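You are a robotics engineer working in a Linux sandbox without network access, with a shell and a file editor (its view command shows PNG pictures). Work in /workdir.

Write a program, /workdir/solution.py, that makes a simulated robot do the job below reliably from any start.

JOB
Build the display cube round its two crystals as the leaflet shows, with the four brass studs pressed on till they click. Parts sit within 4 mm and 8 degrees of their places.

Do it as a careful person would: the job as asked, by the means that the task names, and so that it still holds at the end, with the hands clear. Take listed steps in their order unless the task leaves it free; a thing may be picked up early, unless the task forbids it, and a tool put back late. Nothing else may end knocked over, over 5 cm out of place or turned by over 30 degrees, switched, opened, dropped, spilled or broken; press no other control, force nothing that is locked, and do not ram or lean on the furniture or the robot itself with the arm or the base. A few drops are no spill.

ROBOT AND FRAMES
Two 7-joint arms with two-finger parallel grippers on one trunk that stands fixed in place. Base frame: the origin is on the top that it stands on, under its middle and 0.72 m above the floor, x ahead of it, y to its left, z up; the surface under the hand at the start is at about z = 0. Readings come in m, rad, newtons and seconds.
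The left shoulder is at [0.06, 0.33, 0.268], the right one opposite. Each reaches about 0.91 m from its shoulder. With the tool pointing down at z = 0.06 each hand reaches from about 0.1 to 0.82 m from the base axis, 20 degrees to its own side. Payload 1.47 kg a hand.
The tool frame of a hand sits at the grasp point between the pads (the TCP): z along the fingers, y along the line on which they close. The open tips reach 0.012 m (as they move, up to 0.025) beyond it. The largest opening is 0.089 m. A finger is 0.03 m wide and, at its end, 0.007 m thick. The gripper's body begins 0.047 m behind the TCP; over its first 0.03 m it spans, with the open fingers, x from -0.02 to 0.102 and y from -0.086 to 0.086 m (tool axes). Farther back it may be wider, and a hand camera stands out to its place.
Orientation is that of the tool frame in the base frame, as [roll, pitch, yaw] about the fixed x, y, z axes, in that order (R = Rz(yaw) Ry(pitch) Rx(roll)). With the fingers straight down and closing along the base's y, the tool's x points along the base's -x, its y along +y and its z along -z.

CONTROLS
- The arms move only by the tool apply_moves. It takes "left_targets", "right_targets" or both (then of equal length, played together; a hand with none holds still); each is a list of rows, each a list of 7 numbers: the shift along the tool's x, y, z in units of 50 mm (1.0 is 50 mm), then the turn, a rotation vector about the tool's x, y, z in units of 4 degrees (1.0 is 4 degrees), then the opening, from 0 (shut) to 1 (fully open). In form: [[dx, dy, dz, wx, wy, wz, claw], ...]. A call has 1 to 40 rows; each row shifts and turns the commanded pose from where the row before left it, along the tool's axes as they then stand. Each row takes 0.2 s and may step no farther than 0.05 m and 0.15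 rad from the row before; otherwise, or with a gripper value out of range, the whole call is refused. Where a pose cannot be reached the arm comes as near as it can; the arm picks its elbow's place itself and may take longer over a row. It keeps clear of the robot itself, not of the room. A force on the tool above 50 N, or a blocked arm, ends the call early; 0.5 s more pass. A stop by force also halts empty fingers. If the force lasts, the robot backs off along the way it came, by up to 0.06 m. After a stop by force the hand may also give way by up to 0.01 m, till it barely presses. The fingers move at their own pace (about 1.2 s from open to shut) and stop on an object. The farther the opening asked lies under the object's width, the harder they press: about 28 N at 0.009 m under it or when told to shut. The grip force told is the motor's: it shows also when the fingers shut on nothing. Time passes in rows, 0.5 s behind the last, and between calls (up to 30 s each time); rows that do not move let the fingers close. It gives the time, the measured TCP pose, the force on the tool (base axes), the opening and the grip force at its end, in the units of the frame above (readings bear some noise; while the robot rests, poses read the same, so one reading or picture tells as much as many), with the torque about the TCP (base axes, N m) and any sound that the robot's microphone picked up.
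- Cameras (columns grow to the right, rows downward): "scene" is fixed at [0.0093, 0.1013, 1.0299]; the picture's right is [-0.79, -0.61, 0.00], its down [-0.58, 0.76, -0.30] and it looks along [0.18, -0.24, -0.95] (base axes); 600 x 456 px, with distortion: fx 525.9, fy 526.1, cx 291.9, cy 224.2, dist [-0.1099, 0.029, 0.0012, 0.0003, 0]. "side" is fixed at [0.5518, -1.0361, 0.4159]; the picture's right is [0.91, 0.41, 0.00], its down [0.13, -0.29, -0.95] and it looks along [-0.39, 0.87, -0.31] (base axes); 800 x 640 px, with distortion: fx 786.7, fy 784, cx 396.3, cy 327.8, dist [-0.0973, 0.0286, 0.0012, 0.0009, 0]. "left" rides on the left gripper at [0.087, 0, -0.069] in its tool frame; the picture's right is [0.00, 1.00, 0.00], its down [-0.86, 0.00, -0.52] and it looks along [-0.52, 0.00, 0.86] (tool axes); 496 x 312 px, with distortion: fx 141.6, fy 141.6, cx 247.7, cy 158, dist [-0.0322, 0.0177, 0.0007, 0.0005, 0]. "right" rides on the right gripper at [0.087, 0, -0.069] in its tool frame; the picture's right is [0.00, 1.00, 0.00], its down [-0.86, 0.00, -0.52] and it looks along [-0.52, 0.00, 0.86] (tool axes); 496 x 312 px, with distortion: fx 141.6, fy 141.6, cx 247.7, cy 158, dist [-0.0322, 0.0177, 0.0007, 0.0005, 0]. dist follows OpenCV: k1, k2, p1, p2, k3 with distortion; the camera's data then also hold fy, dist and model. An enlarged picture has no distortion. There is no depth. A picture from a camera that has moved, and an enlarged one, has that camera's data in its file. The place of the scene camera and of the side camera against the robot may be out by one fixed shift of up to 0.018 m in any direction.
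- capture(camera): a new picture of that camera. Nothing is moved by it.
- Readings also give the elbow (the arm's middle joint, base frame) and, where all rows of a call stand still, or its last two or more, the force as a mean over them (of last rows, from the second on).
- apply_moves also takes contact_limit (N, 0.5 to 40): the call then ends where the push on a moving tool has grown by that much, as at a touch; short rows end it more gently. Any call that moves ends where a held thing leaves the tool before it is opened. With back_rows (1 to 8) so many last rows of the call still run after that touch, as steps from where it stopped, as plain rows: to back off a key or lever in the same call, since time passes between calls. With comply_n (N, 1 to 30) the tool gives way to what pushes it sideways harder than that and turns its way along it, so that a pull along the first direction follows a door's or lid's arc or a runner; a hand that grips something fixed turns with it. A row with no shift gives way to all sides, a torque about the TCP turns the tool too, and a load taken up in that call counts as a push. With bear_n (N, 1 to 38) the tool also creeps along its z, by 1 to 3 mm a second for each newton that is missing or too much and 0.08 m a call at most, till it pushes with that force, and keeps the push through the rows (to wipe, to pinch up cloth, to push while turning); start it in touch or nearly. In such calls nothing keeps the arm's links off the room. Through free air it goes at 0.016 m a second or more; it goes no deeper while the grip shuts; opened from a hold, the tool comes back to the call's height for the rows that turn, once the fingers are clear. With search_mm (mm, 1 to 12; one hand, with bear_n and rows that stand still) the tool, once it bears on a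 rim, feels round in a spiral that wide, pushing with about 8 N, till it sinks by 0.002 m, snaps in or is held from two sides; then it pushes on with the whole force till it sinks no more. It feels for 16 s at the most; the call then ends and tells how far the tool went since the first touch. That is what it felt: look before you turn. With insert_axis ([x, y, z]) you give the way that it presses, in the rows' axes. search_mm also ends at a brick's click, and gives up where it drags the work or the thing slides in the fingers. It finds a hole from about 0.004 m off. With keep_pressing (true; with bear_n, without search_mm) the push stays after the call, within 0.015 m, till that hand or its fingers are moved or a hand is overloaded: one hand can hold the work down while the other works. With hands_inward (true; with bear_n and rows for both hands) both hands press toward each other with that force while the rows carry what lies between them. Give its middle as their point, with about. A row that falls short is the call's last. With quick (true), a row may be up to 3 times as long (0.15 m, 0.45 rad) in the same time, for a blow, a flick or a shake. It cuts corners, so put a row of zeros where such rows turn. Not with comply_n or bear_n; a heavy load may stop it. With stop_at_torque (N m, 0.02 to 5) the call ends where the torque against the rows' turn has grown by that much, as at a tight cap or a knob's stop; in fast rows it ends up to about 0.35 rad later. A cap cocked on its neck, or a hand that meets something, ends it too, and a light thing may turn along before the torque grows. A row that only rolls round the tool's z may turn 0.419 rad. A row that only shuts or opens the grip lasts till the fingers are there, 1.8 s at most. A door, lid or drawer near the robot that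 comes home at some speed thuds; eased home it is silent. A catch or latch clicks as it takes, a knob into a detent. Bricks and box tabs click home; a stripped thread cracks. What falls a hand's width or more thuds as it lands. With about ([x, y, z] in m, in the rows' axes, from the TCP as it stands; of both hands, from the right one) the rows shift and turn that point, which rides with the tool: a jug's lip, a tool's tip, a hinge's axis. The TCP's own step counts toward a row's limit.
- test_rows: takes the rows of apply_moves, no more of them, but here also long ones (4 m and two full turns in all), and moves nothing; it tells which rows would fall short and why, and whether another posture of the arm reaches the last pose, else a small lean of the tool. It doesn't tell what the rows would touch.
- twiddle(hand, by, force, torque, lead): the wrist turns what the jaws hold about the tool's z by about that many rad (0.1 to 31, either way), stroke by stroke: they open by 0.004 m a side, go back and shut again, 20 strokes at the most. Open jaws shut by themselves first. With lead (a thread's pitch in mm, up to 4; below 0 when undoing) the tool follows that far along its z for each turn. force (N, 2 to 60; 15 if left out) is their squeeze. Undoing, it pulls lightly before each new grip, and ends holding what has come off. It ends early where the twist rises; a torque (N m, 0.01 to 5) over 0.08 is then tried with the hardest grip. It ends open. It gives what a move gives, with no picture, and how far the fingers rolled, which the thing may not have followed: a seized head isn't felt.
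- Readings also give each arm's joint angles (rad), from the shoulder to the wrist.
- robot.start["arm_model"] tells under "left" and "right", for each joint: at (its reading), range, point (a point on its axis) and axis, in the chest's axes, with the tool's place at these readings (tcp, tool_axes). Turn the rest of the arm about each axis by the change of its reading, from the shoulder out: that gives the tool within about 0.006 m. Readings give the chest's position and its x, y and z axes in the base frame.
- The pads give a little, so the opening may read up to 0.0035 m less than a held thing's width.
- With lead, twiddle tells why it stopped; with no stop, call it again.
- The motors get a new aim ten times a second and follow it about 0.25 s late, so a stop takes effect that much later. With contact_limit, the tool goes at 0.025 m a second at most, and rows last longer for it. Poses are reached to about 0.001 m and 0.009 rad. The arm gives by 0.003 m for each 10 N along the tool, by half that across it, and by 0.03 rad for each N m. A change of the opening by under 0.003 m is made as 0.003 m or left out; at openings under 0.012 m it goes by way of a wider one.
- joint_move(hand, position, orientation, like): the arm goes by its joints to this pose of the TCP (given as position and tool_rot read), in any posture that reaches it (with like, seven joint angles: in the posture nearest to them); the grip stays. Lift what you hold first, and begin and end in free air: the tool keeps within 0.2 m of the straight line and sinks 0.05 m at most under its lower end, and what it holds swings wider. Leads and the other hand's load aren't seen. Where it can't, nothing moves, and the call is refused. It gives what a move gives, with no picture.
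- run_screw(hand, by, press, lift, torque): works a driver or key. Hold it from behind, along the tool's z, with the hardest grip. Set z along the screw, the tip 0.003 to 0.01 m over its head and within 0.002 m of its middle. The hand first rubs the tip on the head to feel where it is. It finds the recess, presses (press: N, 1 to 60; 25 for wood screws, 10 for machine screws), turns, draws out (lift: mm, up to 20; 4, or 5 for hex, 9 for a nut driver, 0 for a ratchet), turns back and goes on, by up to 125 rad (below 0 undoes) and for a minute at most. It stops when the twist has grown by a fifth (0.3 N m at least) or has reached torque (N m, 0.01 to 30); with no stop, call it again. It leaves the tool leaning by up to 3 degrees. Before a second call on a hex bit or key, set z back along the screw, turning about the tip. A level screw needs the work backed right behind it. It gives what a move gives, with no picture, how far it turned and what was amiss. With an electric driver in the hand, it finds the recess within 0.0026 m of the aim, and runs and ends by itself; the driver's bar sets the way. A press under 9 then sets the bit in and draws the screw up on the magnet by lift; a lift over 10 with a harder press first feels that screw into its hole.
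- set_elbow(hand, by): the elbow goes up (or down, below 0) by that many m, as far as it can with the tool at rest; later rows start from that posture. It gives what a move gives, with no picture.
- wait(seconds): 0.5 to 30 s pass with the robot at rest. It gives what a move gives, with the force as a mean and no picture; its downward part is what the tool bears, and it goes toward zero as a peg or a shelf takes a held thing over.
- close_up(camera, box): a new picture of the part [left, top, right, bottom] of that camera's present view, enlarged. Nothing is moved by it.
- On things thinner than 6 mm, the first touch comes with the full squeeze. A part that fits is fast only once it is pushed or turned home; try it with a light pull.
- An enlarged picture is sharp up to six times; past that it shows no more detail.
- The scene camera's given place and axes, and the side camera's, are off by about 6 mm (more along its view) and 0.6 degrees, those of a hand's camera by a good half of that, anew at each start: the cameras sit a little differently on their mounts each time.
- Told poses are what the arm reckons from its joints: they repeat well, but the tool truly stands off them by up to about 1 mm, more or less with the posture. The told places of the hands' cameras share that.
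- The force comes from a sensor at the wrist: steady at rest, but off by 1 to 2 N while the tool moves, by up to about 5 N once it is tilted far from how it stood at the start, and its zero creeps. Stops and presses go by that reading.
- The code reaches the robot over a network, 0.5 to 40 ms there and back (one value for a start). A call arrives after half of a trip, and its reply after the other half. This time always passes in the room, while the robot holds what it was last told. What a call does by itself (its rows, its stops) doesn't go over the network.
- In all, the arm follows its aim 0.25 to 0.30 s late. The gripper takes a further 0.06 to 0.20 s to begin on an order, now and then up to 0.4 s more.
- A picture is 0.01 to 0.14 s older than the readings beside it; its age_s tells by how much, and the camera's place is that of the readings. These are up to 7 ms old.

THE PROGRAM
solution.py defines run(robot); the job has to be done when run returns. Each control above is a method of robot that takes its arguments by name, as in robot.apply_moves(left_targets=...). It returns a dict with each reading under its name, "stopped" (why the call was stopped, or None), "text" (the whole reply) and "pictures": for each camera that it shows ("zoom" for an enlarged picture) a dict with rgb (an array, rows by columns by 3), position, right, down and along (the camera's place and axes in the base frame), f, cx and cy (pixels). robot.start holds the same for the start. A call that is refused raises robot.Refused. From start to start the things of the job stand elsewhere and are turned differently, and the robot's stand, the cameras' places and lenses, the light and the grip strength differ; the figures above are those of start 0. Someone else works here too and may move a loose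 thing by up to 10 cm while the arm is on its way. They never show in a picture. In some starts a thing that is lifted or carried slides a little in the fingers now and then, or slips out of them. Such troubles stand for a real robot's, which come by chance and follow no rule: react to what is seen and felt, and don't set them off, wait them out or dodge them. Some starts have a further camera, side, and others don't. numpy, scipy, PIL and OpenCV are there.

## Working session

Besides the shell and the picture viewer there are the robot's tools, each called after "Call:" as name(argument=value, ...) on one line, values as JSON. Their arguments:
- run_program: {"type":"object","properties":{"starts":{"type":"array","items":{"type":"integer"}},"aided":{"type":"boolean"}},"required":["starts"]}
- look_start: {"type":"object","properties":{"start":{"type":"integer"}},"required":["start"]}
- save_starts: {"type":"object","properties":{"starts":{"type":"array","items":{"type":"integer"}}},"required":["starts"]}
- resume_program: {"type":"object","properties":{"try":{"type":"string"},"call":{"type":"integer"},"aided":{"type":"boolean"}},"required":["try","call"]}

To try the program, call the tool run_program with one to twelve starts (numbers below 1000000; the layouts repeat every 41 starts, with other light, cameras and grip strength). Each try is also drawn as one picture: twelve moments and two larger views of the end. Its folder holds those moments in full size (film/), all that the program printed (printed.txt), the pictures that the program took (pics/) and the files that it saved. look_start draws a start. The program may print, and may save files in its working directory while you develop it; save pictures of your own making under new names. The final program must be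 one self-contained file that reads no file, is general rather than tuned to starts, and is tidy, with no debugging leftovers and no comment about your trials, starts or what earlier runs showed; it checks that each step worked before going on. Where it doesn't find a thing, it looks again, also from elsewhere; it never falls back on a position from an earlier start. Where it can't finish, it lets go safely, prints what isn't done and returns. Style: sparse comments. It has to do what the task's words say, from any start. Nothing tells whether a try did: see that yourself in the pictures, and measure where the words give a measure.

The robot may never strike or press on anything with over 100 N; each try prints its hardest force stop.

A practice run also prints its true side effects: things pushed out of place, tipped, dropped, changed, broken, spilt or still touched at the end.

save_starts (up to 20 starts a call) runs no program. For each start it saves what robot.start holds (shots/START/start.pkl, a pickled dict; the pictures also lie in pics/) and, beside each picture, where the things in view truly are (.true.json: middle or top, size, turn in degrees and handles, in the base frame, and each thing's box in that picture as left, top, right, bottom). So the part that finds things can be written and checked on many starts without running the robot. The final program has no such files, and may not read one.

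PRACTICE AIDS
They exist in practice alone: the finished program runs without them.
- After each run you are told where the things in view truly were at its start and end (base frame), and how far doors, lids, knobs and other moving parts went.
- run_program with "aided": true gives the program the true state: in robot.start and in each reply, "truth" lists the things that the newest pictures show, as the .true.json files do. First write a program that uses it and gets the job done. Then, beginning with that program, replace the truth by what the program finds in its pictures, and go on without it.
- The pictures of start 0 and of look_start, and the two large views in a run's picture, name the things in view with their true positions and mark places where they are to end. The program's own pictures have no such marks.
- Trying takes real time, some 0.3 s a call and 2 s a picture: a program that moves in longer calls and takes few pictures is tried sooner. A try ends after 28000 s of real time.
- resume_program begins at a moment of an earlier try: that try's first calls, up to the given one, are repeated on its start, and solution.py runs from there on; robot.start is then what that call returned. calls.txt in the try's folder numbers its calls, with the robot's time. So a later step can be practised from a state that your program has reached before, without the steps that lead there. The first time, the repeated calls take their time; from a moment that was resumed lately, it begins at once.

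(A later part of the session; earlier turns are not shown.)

```bash
cd /workdir && cat src/a_kin.py src/dbg.py src/b_plan.py
```

```text
"""Builds the display cube: crystals, mirror, side panes, clips, top pane, studs."""
from collections import namedtuple

import cv2
import numpy as np
from scipy.optimize import least_squares
from scipy.spatial.transform import Rotation

# ---------------------------------------------------------------- geometry

HANDS = ("left", "right")
UP = np.array([0.0, 0.0, 1.0])


class Trouble(Exception):
    """A step that could not be done as planned."""


class NoWay(Trouble):
    """An arm can't get to where it was sent."""


class Stuck(Trouble):
    """A part can't be put in its place as it is held."""


class Lost(Trouble):
    """A thing is not where it was last seen."""

    def __init__(self, part):
        super().__init__(f"the {part.kind.name} is not where it was")
        self.part = part


def vec(*v):
    return np.array(v, float)


def norm(v):
    return np.linalg.norm(v, axis=-1)


def rot(v):
    return Rotation.from_rotvec(v).as_matrix()


def rotvec(R):
    return Rotation.from_matrix(R).as_rotvec()


def rz(a):
    return rot([0, 0, a])


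def wrap(a, period=2 * np.pi):
    return (a + period / 2) % period - period / 2


def frame(p=(0, 0, 0), R=None):
    T = np.eye(4)
    T[:3, 3] = p
    if R is not None:
        T[:3, :3] = R
    return T


def flat(x, y, yaw=0.0, z=0.0):
    return frame((x, y, z), rz(yaw))


def inv(T):
    return frame(-T[:3, :3].T @ T[:3, 3], T[:3, :3].T)


def put(T, points):
    return np.asarray(points, float) @ T[:3, :3].T + T[:3, 3]


def moved(T, d):
    return frame(T[:3, 3] + d, T[:3, :3])


def round_about(points, margin):
    return np.vstack([points + d for d in margin * np.vstack([np.eye(3)[:2], -np.eye(3)[:2]])])


def nudge(x):
    return frame(x[:3], rot(x[3:6]))


def yaw_of(T):
    return np.arctan2(T[1, 0], T[0, 0])


def lean_of(T):
    return np.arccos(np.clip(T[2, 2], -1, 1))


def down(yaw, tilt=0.0):
    """Fingers down, camera looking toward yaw; a tilt above 0 raises the camera and turns it downward."""
    return rz(yaw) @ np.diag([-1.0, 1.0, -1.0]) @ rot([0, tilt, 0])


# ---------------------------------------------------------------- arm model

# The right arm with all joints at zero, from its shoulder; the left arm is its mirror image.
JOINT_AT = vec([0, 0, 0], [0, 0, 0], [0, 0, .293], [.0525, 0, .293], [-.025, 0, .6355], [-.025, 0, .6355],
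               [-.101, 0, .7325])
TOOL_ZERO = frame((-.101, 0, .8823), np.diag([-1.0, -1.0, 1.0]))
LINK_BALLS = vec(  # link, x, y, z, radius
    [1, 0, 0, -.08, .049], [1, 0, -.005, 0, .055],
    [2, 0, .07, 0, .053], [2, 0, .07, .057, .051], [2, 0, .07, .115, .053], [2, 0, .01, .11, .05],
    [2, 0, 0, .17, .047],
    [3, .008, .005, .235, .047], [3, .05, .022, .293, .053],
    [4, .05, -.06, .293, .053], [4, .012, -.06, .337, .049], [4, -.022, -.06, .378, .052],
    [4, -.025, 0, .38, .048], [4, -.025, 0, .43, .045],
    [5, -.025, 0, .477, .046], [5, -.025, -.04, .525, .042], [5, -.025, -.055, .578, .04],
    [5, -.025, -.052, .635, .046],
    [6, -.025, .012, .635, .05], [6, -.065, .01, .635, .048], [6, -.101, 0, .632, .05],
    [6, -.101, 0, .69, .046], [6, -.158, 0, .62, .024])
LINK = LINK_BALLS[:, 0].astype(int)


class Kinematics:
    def __init__(self, hand, start):
        model = start["arm_model"][hand]
        self.shoulder = np.round(vec(*model["point"][0]) + start["chest position"], 3)
        self.mirror = vec(1, -1 if hand == "left" else 1, 1)
        self.low, self.high = np.array(model["range"]).T

    def chain(self, q):
        """Turn and shift of every link for many postures, in the unmirrored shoulder frame."""
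        n = len(q)
        R, t = np.tile(np.eye(3), (n, 1, 1)), np.zeros((n, 3))
        Rs, ts = [R], [t]
        cos, sin = np.cos(q), np.sin(q)
        for j in range(7):
            a, b = (2, 0) if j % 2 else (0, 1)
            new = R.copy()
            c, s = cos[:, j, None], sin[:, j, None]
            new[:, :, a] = c * R[:, :, a] + s * R[:, :, b]
            new[:, :, b] = c * R[:, :, b] - s * R[:, :, a]
            t = t + (R - new) @ JOINT_AT[j]
            R = new
            Rs.append(R)
            ts.append(t)
        return np.stack(Rs, 1), np.stack(ts, 1)

    def tools(self, R, t):
        m = self.mirror
        T = np.tile(np.eye(4), (len(R), 1, 1))
        T[:, :3, :3] = (R[:, 7] @ TOOL_ZERO[:3, :3]) * np.outer(m, m)
        T[:, :3, 3] = (R[:, 7] @ TOOL_ZERO[:3, 3] + t[:, 7]) * m + self.shoulder
        return T

    def fk(self, q):
        T = self.tools(*self.chain(np.atleast_2d(q)))
        return T if np.ndim(q) > 1 else T[0]

    def balls(self, q):
        R, t = self.chain(np.atleast_2d(q))
        c = np.einsum("nkij,kj->nki", R[:, LINK], LINK_BALLS[:, 1:4]) + t[:, LINK]
        return c * self.mirror + self.shoulder, self.tools(R, t)

    def ik(self, goals, seeds, steps=40, slack=0.06):
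        """Damped least squares from each seed to its goal; gives the postures and which arrived."""
        m = self.mirror
        q = np.array(seeds, float).reshape(-1, 7)
        goals = np.broadcast_to(goals, (len(q), 4, 4))
        gR = goals[:, :3, :3] * np.outer(m, m) @ TOOL_ZERO[:3, :3]
        gp = (goals[:, :3, 3] - self.shoulder) * m
        done = np.zeros(len(q), bool)
        for _ in range(steps):
            k = np.flatnonzero(~done)
            R, t = self.chain(q[k])
            p = R[:, 7] @ TOOL_ZERO[:3, 3] + t[:, 7]
            e = np.hstack([gp[k] - p, .3 * rotvec(gR[k] @ R[:, 7].transpose(0, 2, 1))])
            size = norm(e)
            done[k] = size < 5e-5
            if done.all():
                break
            axes = np.stack([R[:, j, :, 1 if j % 2 else 2] for j in range(7)], 1)
            at = np.einsum("nkij,kj->nki", R[:, :7], JOINT_AT) + t[:, :7]
            J = np.concatenate([np.cross(axes, p[:, None] - at), .3 * axes], 2)
            pull = np.einsum("nji,ni->nj", J, e)
            J[((q[k] <= self.low + slack) & (pull < 0)) | ((q[k] >= self.high - slack) & (pull > 0))] = 0
            H = J.transpose(0, 2, 1) @ J + (1e-5 + .1 * size ** 2)[:, None, None] * np.eye(6)
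            dq = (J @ np.linalg.solve(H, e[..., None]))[..., 0]
            dq *= np.minimum(1, .6 / (np.abs(dq).max(1) + 1e-9))[:, None]
            q[k] = np.clip(q[k] + dq, self.low + slack, self.high - slack)
        return q, done

np.set_printoptions(precision=4,suppress=True,linewidth=170)  # DEBUG
def log(*a):  # DEBUG
    with open('log.txt','a') as f: print(*a,file=f)  # DEBUG
TRUTH=[[]]  # DEBUG
class Spy:  # DEBUG
    def __init__(s,robot): s.robot=robot; s.note(robot.start)  # DEBUG
    def note(s,r):  # DEBUG
        th=r.get('truth',[]); th=[t for v in th.values() for t in v] if isinstance(th,dict) else th  # DEBUG
        TRUTH[0]=th+[o for o in TRUTH[0] if not any(t['name']==o['name'] and norm(vec(*t['centre'])-o['centre'])<.012 for t in th)][:40]; return r  # DEBUG
    def __getattr__(s,n): return getattr(s.robot,n)  # DEBUG
    def close_up(s,**k): return s.note(s.robot.close_up(**k))  # DEBUG
    def capture(s,**k): return s.note(s.robot.capture(**k))  # DEBUG
def tell(robot,name):  # DEBUG
    th=[t for c in ('scene','left','right') for t in robot.capture(camera=c).get('truth',[]) if t['name']==TN.get(name,name)]  # DEBUG
    log('  TRUTH',name,sorted({(tuple(t['centre']),t['tilt']) for t in th}))  # DEBUG
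TN={'plinth':'cube plinth','mirror':'mirror pane','clip':'chrome clip','stud':'brass stud','rack':'pane holder'}  # DEBUG
def terr(kind,pose):  # DEBUG
    c=put(pose,[0,0,kind.height/2 if kind.name!='plinth' else .02]); T=[t for t in TRUTH[0] if t['name']==TN.get(kind.name,kind.name)]  # DEBUG
    if not T: return ''  # DEBUG
    t=min(T,key=lambda t:norm(t['centre']-c)); return 'TRUE%s t%d'%(np.round((t['centre']-c)@pose[:3,:3]*1e3,1),t['tilt'])  # DEBUG
def mm(T): return '[%.1f %.1f %.1f | %.1f %.1f %.1f]'%(*(T[:3,3]*1e3),*np.degrees(Rotation.from_matrix(T[:3,:3]).as_euler('xyz')))  # DEBUG
SNAP=[0]  # DEBUG
def snap(name,view,*items):  # DEBUG
    import pickle  # DEBUG
    im=view.rgb[...,::-1].copy()  # DEBUG
    for shape,pose in items:  # DEBUG
        for p in shape.shown(view,pose)[1]: cv2.circle(im,tuple(int(x) for x in p*16),10,(0,0,255),-1,cv2.LINE_AA,4)  # DEBUG
    SNAP[0]+=1; cv2.putText(im,'%d %s'%(SNAP[0],name),(4,14),0,.5,(0,255,255),1); cv2.imwrite('s%03d_%s.jpg'%(SNAP[0],name.replace(' ','_')),im)  # DEBUG
    d={k:v for k,v in view.__dict__.items() if k not in('cache','arm')}; d['mount']=view.arm.mount.copy() if view.arm else None; d['hand']=view.arm.name if view.arm else None; d['poses']=[p for _,p in items]  # DEBUG
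    pickle.dump(d,open('s%03d.pkl'%SNAP[0],'wb'))  # DEBUG
def keep(name,looks):  # DEBUG
    import pickle  # DEBUG
    pickle.dump([({k:v for k,v in l.view.__dict__.items() if k not in('cache','arm')},l.view.arm and l.view.arm.name,l.table) for l in looks],open(name+'.pkl','wb'))  # DEBUG


def tip_of(gap):
    """How far the finger tips reach past the TCP."""
    return np.sqrt(.055 ** 2 - (gap / 2 - .009) ** 2) - .030


def hand_balls(gap):
    tip, half = tip_of(gap), gap / 2
    wide = gap / MAX_GAP
    elbow = vec(.046 + .031 * wide, -.047 - .025 * wide ** 2)
    balls = [[.086, 0, -.079, .021], [.058, 0, -.102, .012], [-.04, 0, -.103, .026], [0, 0, -.15, .043]]
    for s in (-1, 1):
        balls += [[x, s * (half + .0035), tip - .0038, .0038] for x in (-.012, -.004, .004, .012)]
        balls += [[x, s * (half + .0085), tip - z, .0085] for x in (-.007, .007) for z in (.016, .03, .044)]
        balls += [[0, s * elbow[0], elbow[1], .013],
                  [0, s * (elbow[0] + half + .012) / 2, (elbow[1] + tip - .047) / 2, .013],
                  [0, s * .017, -.112, .04], [.008, s * .025, -.07, .028], [-.008, s * .025, -.07, .028]]
    return vec(*balls)


def block(T, centre, size, round_=0.0):
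    """An obstacle: a box with its upright edges rounded."""
    return inv(T @ frame(centre)), vec(*size) / 2, round_


def drum(T, z0, z1, radius):
    return block(T, (0, 0, (z0 + z1) / 2), (2 * radius, 2 * radius, z1 - z0), radius)


def distance(obstacle, points):
    back, half, r = obstacle
    d = np.abs(put(back, points)) - half
    x, y = d[..., 0] + r, d[..., 1] + r
    side = np.hypot(np.maximum(x, 0), np.maximum(y, 0)) + np.minimum(np.maximum(x, y), 0) - r
    z = d[..., 2]
    return np.hypot(np.maximum(side, 0), np.maximum(z, 0)) + np.minimum(np.maximum(side, z), 0)


def stand_blocks(shoulders):
    blocks = [drum(frame(), 0, .047, .049), drum(frame(), 0, .09, .04),
              block(frame(), (-.008, 0, .1), (.17, .054, .026), .005),
              drum(frame((.006, 0, .1), rot([0, -.22, 0])), 0, .8, .023),
              block(frame(), (-.13, 0, .8), (.16, .2, .16))]
    for x, y, _ in shoulders:
        blocks += [drum(flat(x, y), 0, .17, .048), drum(flat(x, y), 0, .013, .064),
                   block(flat(x, y), (-.06, 0, .03), (.07, .055, .04))]
    return blocks


# ---------------------------------------------------------------- motion

MAX_GAP = .0888
JOINT_MARGIN = .16


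class Space:
    """What one arm has to keep clear of, at one moment."""

    def __init__(self, arm, things, gap=None, load=None, margin=.004, other=None, alone=False):
        self.kin, self.things, self.margin = arm.kin, things, margin
        self.stand, self.shunned = arm.stand, arm.shunned
        self.hand = hand_balls(arm.gap if gap is None else gap)
        self.fingers = len(self.hand)
        if load is not None:
            self.hand = np.vstack([self.hand, load])
        self.other = vec([0, 0, 9, 0]) if alone else arm.other.body(other)

    def hand_points(self, T):
        return np.einsum("nij,kj->nki", T[:, :3, :3], self.hand[:, :3]) + T[:, None, :3, 3]

    @staticmethod
    def apart(points, radii, blocks):
        room = np.full(len(points), 1.0)
        low, high = points.min((0, 1)), points.max((0, 1))
        for b in blocks:
            if distance(b, (low + high) / 2) < norm(high - low) / 2 + .12:
                room = np.minimum(room, (distance(b, points) - radii).min(1))
        return room

    def hand_room(self, T):
        """Clearance of the gripper and its load beyond the margin; below 0 is too close."""
        points, r = self.hand_points(T), self.hand[:, 3]
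        spare = np.where(r > .01, .004, 0) + self.margin
        floor = (points[..., 2] - r - np.where(r > .01, .008, 0))[:, :self.fingers].min(1)
        if self.margin > .005:
            floor = np.minimum(floor, (points[..., 2] - r).min(1) - self.margin)
        return np.minimum.reduce([self.apart(points, r + spare, self.things),
                                  self.apart(points, r + spare + .001, self.stand),
                                  np.where(floor > 0, 1, floor)])

    def room(self, q):
        q = np.atleast_2d(q)
        links, T = self.kin.balls(q)
        r = LINK_BALLS[:, 4]
        big = self.hand[:, 3] > .008
        moving = np.concatenate([links, self.hand_points(T)[:, big]], 1)
        size = np.r_[r, self.hand[big, 3]]
        index = np.r_[LINK, np.full(big.sum(), 7)]
        arm = LINK >= 2
        rooms = [self.hand_room(T), links[:, arm, 2].min(1) - .08,
                 self.apart(links[:, arm], r[arm] + .012, self.things),
                 self.apart(links[:, arm], r[arm] + .008, self.stand),
                 (norm(moving[:, :, None] - self.other[:, :3]) - size[:, None] - self.other[:, 3]).min((1, 2)) - .02]
        for near, far in ((LINK <= 2, index >= 5), (LINK == 1, index == 4), ((LINK == 3) | (LINK == 4), index == 7)):
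            gaps = norm(links[:, near, None] - moving[:, None, far]) - r[near, None] - size[far]
            rooms.append(gaps.min((1, 2)) - .008)
        return np.minimum.reduce(rooms)

    def postures(self, goals, now):
        """For each goal, clear postures that reach it: (goal's index, posture, cost), cheapest first."""
        kin = self.kin
        seeds, owner = [], []
        for i, T in enumerate(goals):
            x, y, _ = (put(T, [0, 0, -.24]) - kin.shoulder) * kin.mirror
            heading, reach = np.arctan2(y, x), np.hypot(x, y)
            lean, bend = np.interp(reach, [.1, .4, .7], [-.6, .1, 1.1]), np.interp(reach, [.1, .4, .7], [2.8, 2.1, .7])
            trials = [[heading - s, lean, s, bend, 0, 1.2, 0] for s in (0, .7, -.7)]
            trials += [[heading - s * .6, .9, s * 1.7, bend, -s * .9, 1.5, 0] for s in (1, -1)]
            seeds += trials + [now]
            owner += [i] * (len(trials) + 1)
        seeds, owner = np.array(seeds), np.array(owner)
        goals = np.array(goals)[owner]
        seeds[:, 0] = np.clip(wrap(seeds[:, 0]), -2.8, 2.8)
        rel = kin.fk(seeds)[:, :3, :3].transpose(0, 2, 1) @ goals[:, :3, :3]
        roll = np.arctan2(rel[:, 1, 0] - rel[:, 0, 1], rel[:, 0, 0] + rel[:, 1, 1])
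        seeds[:, 6] = np.clip(wrap(seeds[:, 6] + roll * kin.mirror[1]), -2.8, 2.8)
        q, ok = kin.ik(goals, seeds, slack=JOINT_MARGIN)
        ok &= (q[:, 3] > .5) & (q[:, 3] < 2.8) & (np.abs(q[:, 4]) < 2.2) & (np.abs(q[:, 2]) < 2.4) & (np.abs(q[:, 5]) > .15)
        for posture in self.shunned:
            ok &= np.abs(q - posture).max(1) > .3
        q, owner = q[ok], owner[ok]
        if not len(q):
            return []
        room = self.room(q)
        edge = np.minimum(q - kin.low, kin.high - q).min(1)
        cost = (.06 * np.abs(q - now) @ vec(1, 1, 1, 1, .6, .6, .4) + .15 * np.abs(q[:, 2]) + .1 * np.abs(q[:, 4])
                + 25 * np.maximum(.025 - room, 0) + 2 * np.maximum(.4 - edge, 0) + np.maximum(.9 - q[:, 3], 0))
        return [(owner[k], q[k], cost[k]) for k in np.argsort(cost) if room[k] > 0]

    def slide(self, q, goal):
        """The posture after a straight move to goal, or None if that isn't clear."""
        start = self.kin.fk(q)
        steps = int(max(norm(goal[:3, 3] - start[:3, 3]) / .015, norm(turn_between(start, goal)) / .1)) + 1
        path = []
        for k in range(1, steps + 1):
            new, ok = self.kin.ik(between(start, goal, k / steps), q, steps=12, slack=0)
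            if not ok[0] or np.abs(new[0] - q).max() > .3:
                return None
            q = new[0]
            path.append(q)
        path = np.array(path)
        edge = np.minimum(path - self.kin.low, self.kin.high - path).min()
        return q if edge > JOINT_MARGIN - .05 and q[3] > .4 and self.room(path).min() > 0 else None

    def route(self, start, goal, rng):
        """Clear joint-space waypoints from start to goal, or None."""
        ends = np.minimum(self.room([start, goal]), 0) - .0005
        lowest = min(self.kin.fk([start, goal])[:, 2, 3].min() - .015, .2)

        def clear(a, b):
            n = int(np.abs(b - a) @ vec(.7, .7, .4, .5, .25, .3, .1) / .02) + 2
            q = np.linspace(a, b, n)
            need = np.minimum(np.where(norm(q - start) < .5, ends[0], 0), np.where(norm(q - goal) < .5, ends[1], 0))
            T = self.kin.fk(q)
            if T[:, 2, 2].max() > .3 or T[:, 2, 3].min() < lowest:
                return False
            return all((self.room(q[k::4]) >= need[k::4]).all() for k in range(min(4, n)))

        def shorten(path):
            out = [path[0]]
            while len(path) > 1:
                k = next(k for k in range(len(path) - 1, 0, -1) if k == 1 or clear(path[0], path[k]))
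                out.append(path[k])
                path = path[k:]
            return out

        def raised(q, dz):
            up, ok = self.kin.ik(moved(self.kin.fk(q), dz * UP), q, slack=JOINT_MARGIN)
            return up[0] if ok[0] else q

        if clear(start, goal):
            return [start, goal]
        for height in (.12, .18, .24, .32):
            path = [start, *(raised(q, max(height - self.kin.fk(q)[2, 3], 0)) for q in (start, goal)), goal]
            if all(clear(a, b) for a, b in zip(path, path[1:])):
                return shorten(path)
        trees = [([start], [-1]), ([goal], [-1])]
        low = np.maximum(np.minimum(start, goal) - .9, self.kin.low + JOINT_MARGIN)
        high = np.minimum(np.maximum(start, goal) + .9, self.kin.high - JOINT_MARGIN)

        def grow(tree, target, reach):
            k = int(np.argmin(norm(np.array(tree[0]) - target)))
            d = target - tree[0][k]
            new = tree[0][k] + d * min(1, reach / (norm(d) + 1e-9))
            if self.room(new)[0] <= 0 or not clear(tree[0][k], new):
                return False
            tree[0].append(new)
            tree[1].append(k)
            return True

        def trace(tree):
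            k, path = len(tree[0]) - 1, []
            while k >= 0:
                path.append(tree[0][k])
                k = tree[1][k]
            return path

        for n in range(700):
            a, b = trees[n % 2], trees[1 - n % 2]
            if grow(a, rng.uniform(low, high), rng.choice([.3, .6, 1.2])) and grow(b, a[0][-1], 99):
                return shorten(trace(trees[0])[::-1] + trace(trees[1])[1:])
        return None


def turn_between(A, B):
    return rotvec(A[:3, :3].T @ B[:3, :3])


def between(A, B, t):
    return frame(A[:3, 3] + t * (B[:3, 3] - A[:3, 3]), A[:3, :3] @ rot(t * turn_between(A, B)))
```

```bash
cd /workdir && cat src/c_arm.py src/d_view.py
```

```text
JOINT_STIFFNESS = 950.0
TOOL_GIVE = vec(.00015, .00015, .0003)


class Arm:
    def __init__(self, robot, name):
        self.robot, self.name = robot, name
        self.kin = Kinematics(name, robot.start)
        self.other = self.stand = self.load = None
        self.mount, self.bias = np.zeros(6), np.zeros(3)
        self.shunned, self.heard = [], ""
        self.read(robot.start)
        self.aim = self.T
        self.claw = self.gap / MAX_GAP
        self.lens = robot.start["pictures"][name]
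        self.eye = inv(self.T) @ View(self.lens).T

    def read(self, reply):
        def get(key):
            return np.array(reply[f"{self.name}_{key}"], float)

        self.T = frame(get("position") - self.bias, Rotation.from_euler("xyz", get("tool_rot")).as_matrix())
        self.q, self.force, self.gap = get("joint angles"), get("force"), float(get("finger_gap"))
        self.reply = reply
        return self.listen(reply)

    def listen(self, reply):
        self.heard += "".join(line for line in reply["text"].lower().splitlines() if line.startswith("heard"))
        [log("   ", line) for line in reply["text"].splitlines() if line.startswith("heard")]  # DEBUG
        return reply

    def stands(self, posture):
        return norm(np.diff(self.kin.balls([self.q, posture])[0][:, LINK > 2], axis=0)).max() < .05

    def body(self, q=None):
        """The arm and its gripper as balls: x, y, z, radius."""
        centres, T = self.kin.balls(self.q if q is None else q)
        grip = hand_balls(self.gap)
        return np.vstack([np.c_[centres[0], LINK_BALLS[:, 4]],
                          np.c_[put(T[0], grip[:, :3]), grip[:, 3]][grip[:, 3] > .008]])

    def rows(self, rows, **options):
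        return self.read(self.robot.apply_moves(**{self.name + "_targets": rows}, **options))

    def steer(self, goal, step, rest=0, **options):
        start = self.aim
        n = int(max(norm(goal[:3, 3] - start[:3, 3]) / step, norm(turn_between(start, goal)) / .1)) + 1
        n = min(n, 40 - rest)
        poses = [between(start, goal, k / n) for k in range(n + 1)] + [goal] * rest
        rows = [[*((inv(a) @ b)[:3, 3] / .05), *(turn_between(a, b) / np.radians(4)), self.claw]
                for a, b in zip(poses, poses[1:])]
        self.aim = self.unloaded(self.T, self.force) if self.rows(rows, **options)["stopped"] else goal

    def glide(self, goal, step=.02, **options):
        """A straight move; tells whether it ran to its end."""
        self.steer(goal, step, **options)
        return self.arrived(goal)

    def arrived(self, goal):
        there = norm(self.T[:3, 3] - goal[:3, 3]) < .002 + .0004 * norm(self.force)
        there = there and norm(turn_between(self.T, goal)) < .03 and not self.reply["stopped"]
        self.aim = goal if there else self.T
        return there

    def swing(self, path, space):
        """Follows joint-space waypoints in pieces short enough to be nearly straight; tells whether it arrived."""
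        for a, b in zip(path, path[1:]):
            for n in range(1, 12):
                q = np.linspace(a, b, 2 * n + 1)
                p = self.kin.fk(q)[:, :3, 3]
                if norm(p[1::2] - (p[:-1:2] + p[2::2]) / 2).max() < .025 and np.abs(b - a)[:6].max() / n < 1:
                    break
            for like in q[2::2]:
                goal = self.kin.fk(like)
                try:
                    self.read(self.robot.joint_move(
                        hand=self.name, position=goal[:3, 3].tolist(), like=like.tolist(),
                        orientation=Rotation.from_matrix(goal[:3, :3]).as_euler("xyz").tolist()))
                except self.robot.Refused as refusal:
                    log("REFUSED", refusal, self.q, like)  # DEBUG
                    if space.slide(self.q, goal) is None:
                        return False
                    self.glide(moved(goal, -self.bias))
                if not self.arrived(moved(goal, -self.bias)) or not self.stands(like):
                    log("SWING OFF", self.reply["stopped"], like, self.q)  # DEBUG
                    return False
        return True

    def grip(self, gap):
        self.claw = float(np.clip(gap / MAX_GAP, 0, 1))
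        if self.rows([[0] * 6 + [self.claw]] * 2)["stopped"]:
            self.aim = self.T

    def unloaded(self, T, force):
        """The aim at which the springy arm stands at T while it bears this force."""
        poses = self.kin.fk(self.q + np.vstack([np.zeros(7), 1e-4 * np.eye(7)]))
        J = np.hstack([poses[1:, :3, 3] - poses[0, :3, 3], rotvec(poses[1:, :3, :3] @ poses[0, :3, :3].T)]) / 1e-4
        give = J.T @ J[:, :3] @ force / JOINT_STIFFNESS
        give[:3] += T[:3, :3] @ (TOOL_GIVE * (force @ T[:3, :3]))
        return frame(T[:3, 3] - give[:3], rot(-give[3:]) @ T[:3, :3])

    def press(self, pose, force):
        """Bears straight down with about this force, over pose and at the height that the hand has reached."""
        self.steer(self.unloaded(moved(pose, (self.T[2, 3] - pose[2, 3]) * UP), force * UP), .002, 2)

    def bear_down(self, pose, force):
        """Presses till the hand sinks no farther."""
        for _ in range(9):
            height = self.T[2, 3]
            self.press(pose, force)
            if height - self.T[2, 3] < .0005:
                break

    def feel_in(self, force):
        self.rows([[0] * 6 + [self.claw]] * 8, bear_n=force, insert_axis=(-self.T[2, :3]).tolist(), search_mm=3)
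        self.aim = self.unloaded(self.T, self.force)

    def holding(self):
        return -.004 < self.gap - self.load.way.grip.width < .003 and self.gap > .0015

    def view(self, box=None):
        if box is None:
            return View(self.listen(self.robot.capture(camera=self.name))["pictures"][self.name], self)
        return View(self.listen(self.robot.close_up(camera=self.name, box=box))["pictures"]["zoom"], self)

    def camera_at(self, T):
        """What the camera would see with the tool at T, without a picture."""
        view = View(self.lens, self)
        view.told, view.tool = T @ self.eye, T
        return view

    def zoom(self, points):
        """An enlarged picture that holds all the points."""
        return self.view(self.camera_at(self.T).box_round(points))


# ---------------------------------------------------------------- pictures

class View:
    def __init__(self, picture, arm=None):
        self.rgb, self.arm = picture["rgb"], arm
        axes = np.array([picture["right"], picture["down"], picture["along"]], float).T
        self.told = frame(picture["position"] - (arm.bias if arm else np.zeros(3)),
                          Rotation.from_matrix(axes).as_matrix())
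        self.f = vec(picture["f"], picture.get("fy", picture["f"]))
        self.c = vec(picture["cx"], picture["cy"])
        self.dist = np.array(picture.get("dist", np.zeros(5)), float)
        self.size = vec(*self.rgb.shape[1::-1])
        self.tool, self.gap = (arm.T, arm.gap) if arm else (None, None)
        self.open = np.ones(self.rgb.shape[:2], bool)
        self.cache = {}

    @property
    def T(self):
        return self.told @ nudge(self.arm.mount) if self.arm else self.told

    def pixels(self, points, T=None):
        p = put(inv(self.T if T is None else T), points)
        z = np.maximum(p[..., 2], 1e-4)
        x, y = np.clip(p[..., 0] / z, -2.4, 2.4), np.clip(p[..., 1] / z, -2.4, 2.4)
        k1, k2, p1, p2, _ = self.dist
        r2 = x * x + y * y
        g = 1 + k1 * r2 + k2 * r2 * r2
        uv = np.stack([x * g + 2 * p1 * x * y + p2 * (r2 + 2 * x * x),
                       y * g + p1 * (r2 + 2 * y * y) + 2 * p2 * x * y], -1) * self.f + self.c
        return np.where(p[..., 2:] > 1e-3, uv, -1e4)

    def rays(self, uv):
        K = vec([self.f[0], 0, self.c[0]], [0, self.f[1], self.c[1]], [0, 0, 1])
        xy = cv2.undistortPoints(np.array(uv, float).reshape(-1, 1, 2), K, self.dist)[:, 0]
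        return np.c_[xy, np.ones(len(xy))] @ self.T[:3, :3].T

    def on_level(self, uv, z):
        d, o = self.rays(uv), self.T[:3, 3]
        return o + d * ((z - o[2]) / np.minimum(d[:, 2], -1e-3))[:, None]

    def inside(self, uv, border=2):
        u, v = np.moveaxis(np.clip(uv, 0, self.size - 1).astype(int), -1, 0)
        return ((uv > border) & (uv < self.size - 1 - border)).all(-1) & self.open[v, u]

    def box_round(self, points):
        uv = np.clip(self.pixels(points), 0, self.size - 1)
        share = min(max(((uv.max(0) - uv.min(0) + 4) / self.size).max(), 1 / 6), .98)
        half = share * self.size / 2
        middle = np.clip((uv.max(0) + uv.min(0)) / 2, half, self.size - half)
        return [float(v) for v in (*(middle - half), *(middle + half))]

    def chroma(self):
        """Log red/green and blue/green of each pixel."""
        if "chroma" not in self.cache:
            level = np.log(cv2.GaussianBlur(self.rgb.astype(np.float32), (0, 0), .7) + 14)
            self.cache["chroma"] = level[..., 0] - level[..., 1], level[..., 2] - level[..., 1]
        return self.cache["chroma"]

    def layer(self, cue):
        if cue == "any":
            return self.rgb.astype(np.float32) * .7
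        if cue == "bright":
            return self.rgb.astype(np.float32).mean(2, keepdims=True)
        red, blue = self.chroma()
        return {"teal": -90 * red, "purple": 45 * (red + blue), "warm": 70 * (red - blue)}[cue][..., None]

    def slopes(self, cue, blur):
        """Smoothed gradients, scaled so that a step edge reads about its height."""
        if (cue, blur) not in self.cache:
            layer = cv2.GaussianBlur(self.layer(cue), (0, 0), blur)
            gain = 2.5 * np.hypot(blur, 1) / 8
            self.cache[cue, blur] = [np.atleast_3d(cv2.Sobel(layer, -1, dx, 1 - dx, scale=gain)) for dx in (1, 0)]
        return self.cache[cue, blur]

    def edge_strength(self, cue, blur, uv, normal):
        """The step in the cue, across and along lines with these normals; uv is lines x samples x 2."""
        u, v = uv[..., 0].astype(np.float32), uv[..., 1].astype(np.float32)
        gx, gy = (cv2.remap(g, u, v, cv2.INTER_LINEAR).reshape(*u.shape, -1) for g in self.slopes(cue, blur))
        nx, ny = normal.astype(np.float32).T[:, :, None, None]
        across, along = gx * nx + gy * ny, gx * ny - gy * nx
        across = np.sqrt((across * across).sum(-1)) if cue == "any" else np.maximum(-across[..., 0], 0)
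        return across, np.sqrt((along * along).sum(-1))


# ---------------------------------------------------------------- shapes

def oblong(sx, sy, z, x=0.0, y=0.0):
    return vec([-sx, -sy, 0], [sx, -sy, 0], [sx, sy, 0], [-sx, sy, 0]) / 2 + [x, y, z]


def circle(r, z, x=0.0, y=0.0, n=32):
    a = np.arange(n) * 2 * np.pi / n
    return np.c_[x + r * np.cos(a), y + r * np.sin(a), np.full(n, z)]


def unit(v):
    return v / np.maximum(norm(v), 1e-12)[..., None]


class Solid:
    """A convex body through a stack of level rings."""

    def __init__(self, *rings):
        r = self.rings = np.array(rings)
        side = unit(np.cross(np.roll(r, -1, 1)[:-1] - r[:-1], r[1:] - r[:-1]))
        cap = np.tile(UP, (1, r.shape[1], 1))
        self.faces = np.concatenate([-cap, side, cap])
        self.normals = np.vstack([side.reshape(-1, 3), -UP, UP])
        self.offsets = (r.reshape(-1, 3) @ self.normals.T).max(0)

    def hides(self, points, eye):
        start, end = points @ self.normals.T - self.offsets + 2e-4, eye @ self.normals.T - self.offsets + 2e-4
        t = start / np.where(np.abs(start - end) < 1e-12, 1e-12, start - end)
        enter, leave = np.where(start > end, t, 0).max(1), np.where(start < end, t, 1).min(1)
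        return np.maximum(enter, 0) < np.minimum(leave, 1)

    def edges(self, cue, creases=False, lowest=0):
        """Rows of: start, end, the two faces' normals, which way is out, shown as outline only, cue."""
        r, f, n = self.rings, self.faces, self.rings.shape[1]
        rows = [(r[i, k], r[i, (k + 1) % n], f[i, k], f[i + 1, k], f[i, k] + f[i + 1, k], not creases, cue)
                for i in range(lowest, len(r)) for k in range(n)]
        return rows + [(r[i, k], r[i + 1, k], f[i + 1, k], f[i + 1, k - 1], f[i + 1, k] + f[i + 1, k - 1],
                        n > 4 or not creases, cue) for i in range(len(r) - 1) for k in range(n)]


def brick(sx, sy, z0, z1, x=0.0, y=0.0):
    return Solid(oblong(sx, sy, z0, x, y), oblong(sx, sy, z1, x, y))


def turned(*profile, x=0.0, y=0.0):
    return Solid(*[circle(r, z, x, y) for r, z in profile])


def loop(ring, cue, sign=1):
    """The edge of a patch that faces up and has more (or less) of the cue than what lies round it."""
    return [(a, b, UP, UP, sign * np.cross(b - a, UP), False, cue) for a, b in zip(ring, np.roll(ring, -1, 0))]


class Shape:
    def __init__(self, solids, edges, spacing, clear=(), least=1):
        self.solids, self.bodies = solids, [*solids, *clear]
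        rows = [(a + (b - a) * (k + .5) / n, unit(b - a), *rest) for a, b, *rest in edges
                for n in [max(int(norm(b - a) / spacing), least)] for k in range(n)]
        self.points, self.along, self.face_a, self.face_b, self.out, self.outline, self.cue = map(np.array, zip(*rows))
        self.corners = np.vstack([s.rings.reshape(-1, 3) for s in self.bodies])
        self.bulk = brick(*np.ptp(self.corners, axis=0)[:2], 0, self.corners[:, 2].max()) if solids else clear[0]

    def shown(self, view, pose, screens=()):
        """The edge points in sight: their indices, pixels and outward normals in the picture."""
        eye = put(inv(pose), view.T[:3, 3])
        sight = eye - self.points
        a, b = (self.face_a * sight).sum(1) > 0, (self.face_b * sight).sum(1) > 0
        k = np.flatnonzero(np.where(self.outline, a ^ b, a | b))
        world = put(pose, self.points[k])
        uv = view.pixels(world)
        keep = view.inside(uv)
        for solid in self.solids:
            keep &= ~solid.hides(self.points[k], eye)
        for solid, T in [*screens, *gripper_screens(view)]:
            keep &= ~solid.hides(put(inv(T), world), put(inv(T), view.T[:3, 3]))
        along = view.pixels(world + 1e-4 * self.along[k] @ pose[:3, :3].T) - uv
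        normal = unit(along[:, ::-1] * [1, -1])
        out = view.pixels(world + 1e-4 * unit(self.out[k]) @ pose[:3, :3].T) - uv
        normal *= np.where((normal * out).sum(1) < 0, -1, 1)[:, None]
        keep &= norm(along) > .25e-4 * view.f[0] / norm(sight[k])
        return k[keep], uv[keep], normal[keep]


def gripper_screens(view):
    if view.tool is None:
        return []
    if "gripper" not in view.cache:
        tip, half = tip_of(view.gap), view.gap / 2
        solids = [brick(.072, .108, -.16, -.05)]
        for s in (-1, 1):
            solids += [brick(.031, .0075, tip - .055, tip + .001, y=s * (half + .004)),
                       brick(.034, .032, -.06, tip - .046, y=s * (half + .019)),
                       brick(.024, .019, tip - .06, tip - .007, y=s * (half + .0095))]
        view.cache["gripper"] = [(s, view.tool) for s in solids]
    return view.cache["gripper"]


def sweep(shape, views, pose, reach, step, turns=(0.0,), screens=(), axes=(0, 1)):
    """The best of a grid of shifts along two of the pose's axes and turns about the third; gives score and pose."""
    grids = [np.arange(-round(r / step), round(r / step) + 1) * step for r in np.broadcast_to(reach, 2)]
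    shifts = np.stack(np.meshgrid(*grids), -1).reshape(-1, 2) @ pose[:3, list(axes)].T
    trials = [pose @ frame(R=rot(turn * np.eye(3)[3 - sum(axes)])) for turn in turns]
    scores, counts = np.zeros((2, len(trials), len(shifts)))
    for trial, score, count in zip(trials, scores, counts):
        for view in views:
            k, _, normal = shape.shown(view, trial, screens)
            stride = 1 + len(k) // 130
            k, normal = k[::stride], normal[::stride]
            blur = float(np.clip(round(.55 * step * view.f[0] / norm(pose[:3, 3] - view.T[:3, 3])), 1, 8))
            for cue in set(shape.cue[k]):
                m = shape.cue[k] == cue
                uv = view.pixels(put(trial, shape.points[k[m]])[:, None] + shifts)
                across, along = view.edge_strength(cue, blur, uv, normal[m])
                seen = stride * view.inside(uv)
                score += (seen * across ** 2 / (across ** 2 + 6 * along ** 2 + 18 ** 2)).sum(0)
                count += seen.sum(0)
    scores /= np.maximum(counts, max(.8 * counts.max(), 12))
    turn, shift = np.unravel_index(scores.argmax(), scores.shape)
    return scores.max(), moved(trials[turn], shifts[shift] * (scores.max() > 0))


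def match(shape, view, pose, window, screens=()):
    """Picture edges within window (m) of the shape's: points, pixels, normals, and how many were sought."""
    k, uv, normal = shape.shown(view, pose, screens)
    if not len(k):
        return np.zeros((0, 3)), uv, normal, 0
    span = max(window * view.f[0] / norm(put(pose, shape.points[k].mean(0)) - view.T[:3, 3]), 2.0)
    offsets = np.linspace(-span, span, 2 * int(span * 1.5) + 3)
    found, good = np.zeros(len(k)), np.zeros(len(k), bool)
    for cue in set(shape.cue[k]):
        m = shape.cue[k] == cue
        across, along = view.edge_strength(cue, 1.0, uv[m, None] + offsets[:, None] * normal[m, None], normal[m])
        a, b, c = across[:, :-2], across[:, 1:-1], across[:, 2:]
        peak = (b >= a) & (b > c) & (b > 7) & (b > 1.6 * along[:, 1:-1])
        worth = np.where(peak, np.sqrt(b) * np.exp(-(offsets[1:-1] / span) ** 2), 0)
        row, j = np.arange(len(b)), worth.argmax(1)
        a, b, c = a[row, j], b[row, j], c[row, j]
        found[m] = offsets[j + 1] + (offsets[1] - offsets[0]) * .5 * (c - a) / np.maximum(2 * b - a - c, 1e-6)
        good[m] = worth.max(1) > 0
    return shape.points[k][good], (uv + found[:, None] * normal)[good], normal[good], len(k)


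def misfit(view, pose, matches, T=None):
    points, uv, normal, _ = matches
    return ((view.pixels(put(pose, points), T) - uv) * normal).sum(1)


def fit(shape, views, pose, give, windows=(.002, .0012, .0007), screens=()):
    """Aligns the shape's edges with the pictures; give is the spread of the pose's six errors, in its own axes.

    Gives the pose and the share of the edge points that found an edge."""
    give, x = vec(*give), np.zeros(6)
    for window in windows:
        found = [(v, match(shape, v, pose @ nudge(x * give), window, screens), v.T) for v in views]
        found = [f for f in found if len(f[1][0]) >= 4]
        if not found:
            return pose, 0.0

        def errors(x):
            return np.concatenate([misfit(v, pose @ nudge(x * give), m, T) for v, m, T in found])

        scale = np.concatenate([np.full(len(m[0]), max(.3 * window * v.f[0] / norm(pose[:3, 3] - T[:3, 3]), .7))
                                for v, m, T in found])
        e = errors(x)
        J = np.stack([(errors(x + 1e-3 * d) - e) / 1e-3 for d in np.eye(6)], 1)
        dx = np.zeros(6)
        for _ in range(8):
            w = min(.5, 40 / len(e)) / (1 + ((e + J @ dx) / scale) ** 2) ** 2
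            dx = -np.linalg.solve(J.T @ (w[:, None] * J) + np.eye(6), J.T @ (w * e) + x)
        x = x + dx
    hits = (np.abs(e + J @ dx) < 2 * scale).sum()
    return pose @ nudge(x * give), hits / max(sum(m[3] for _, m, _ in found), 20)
```

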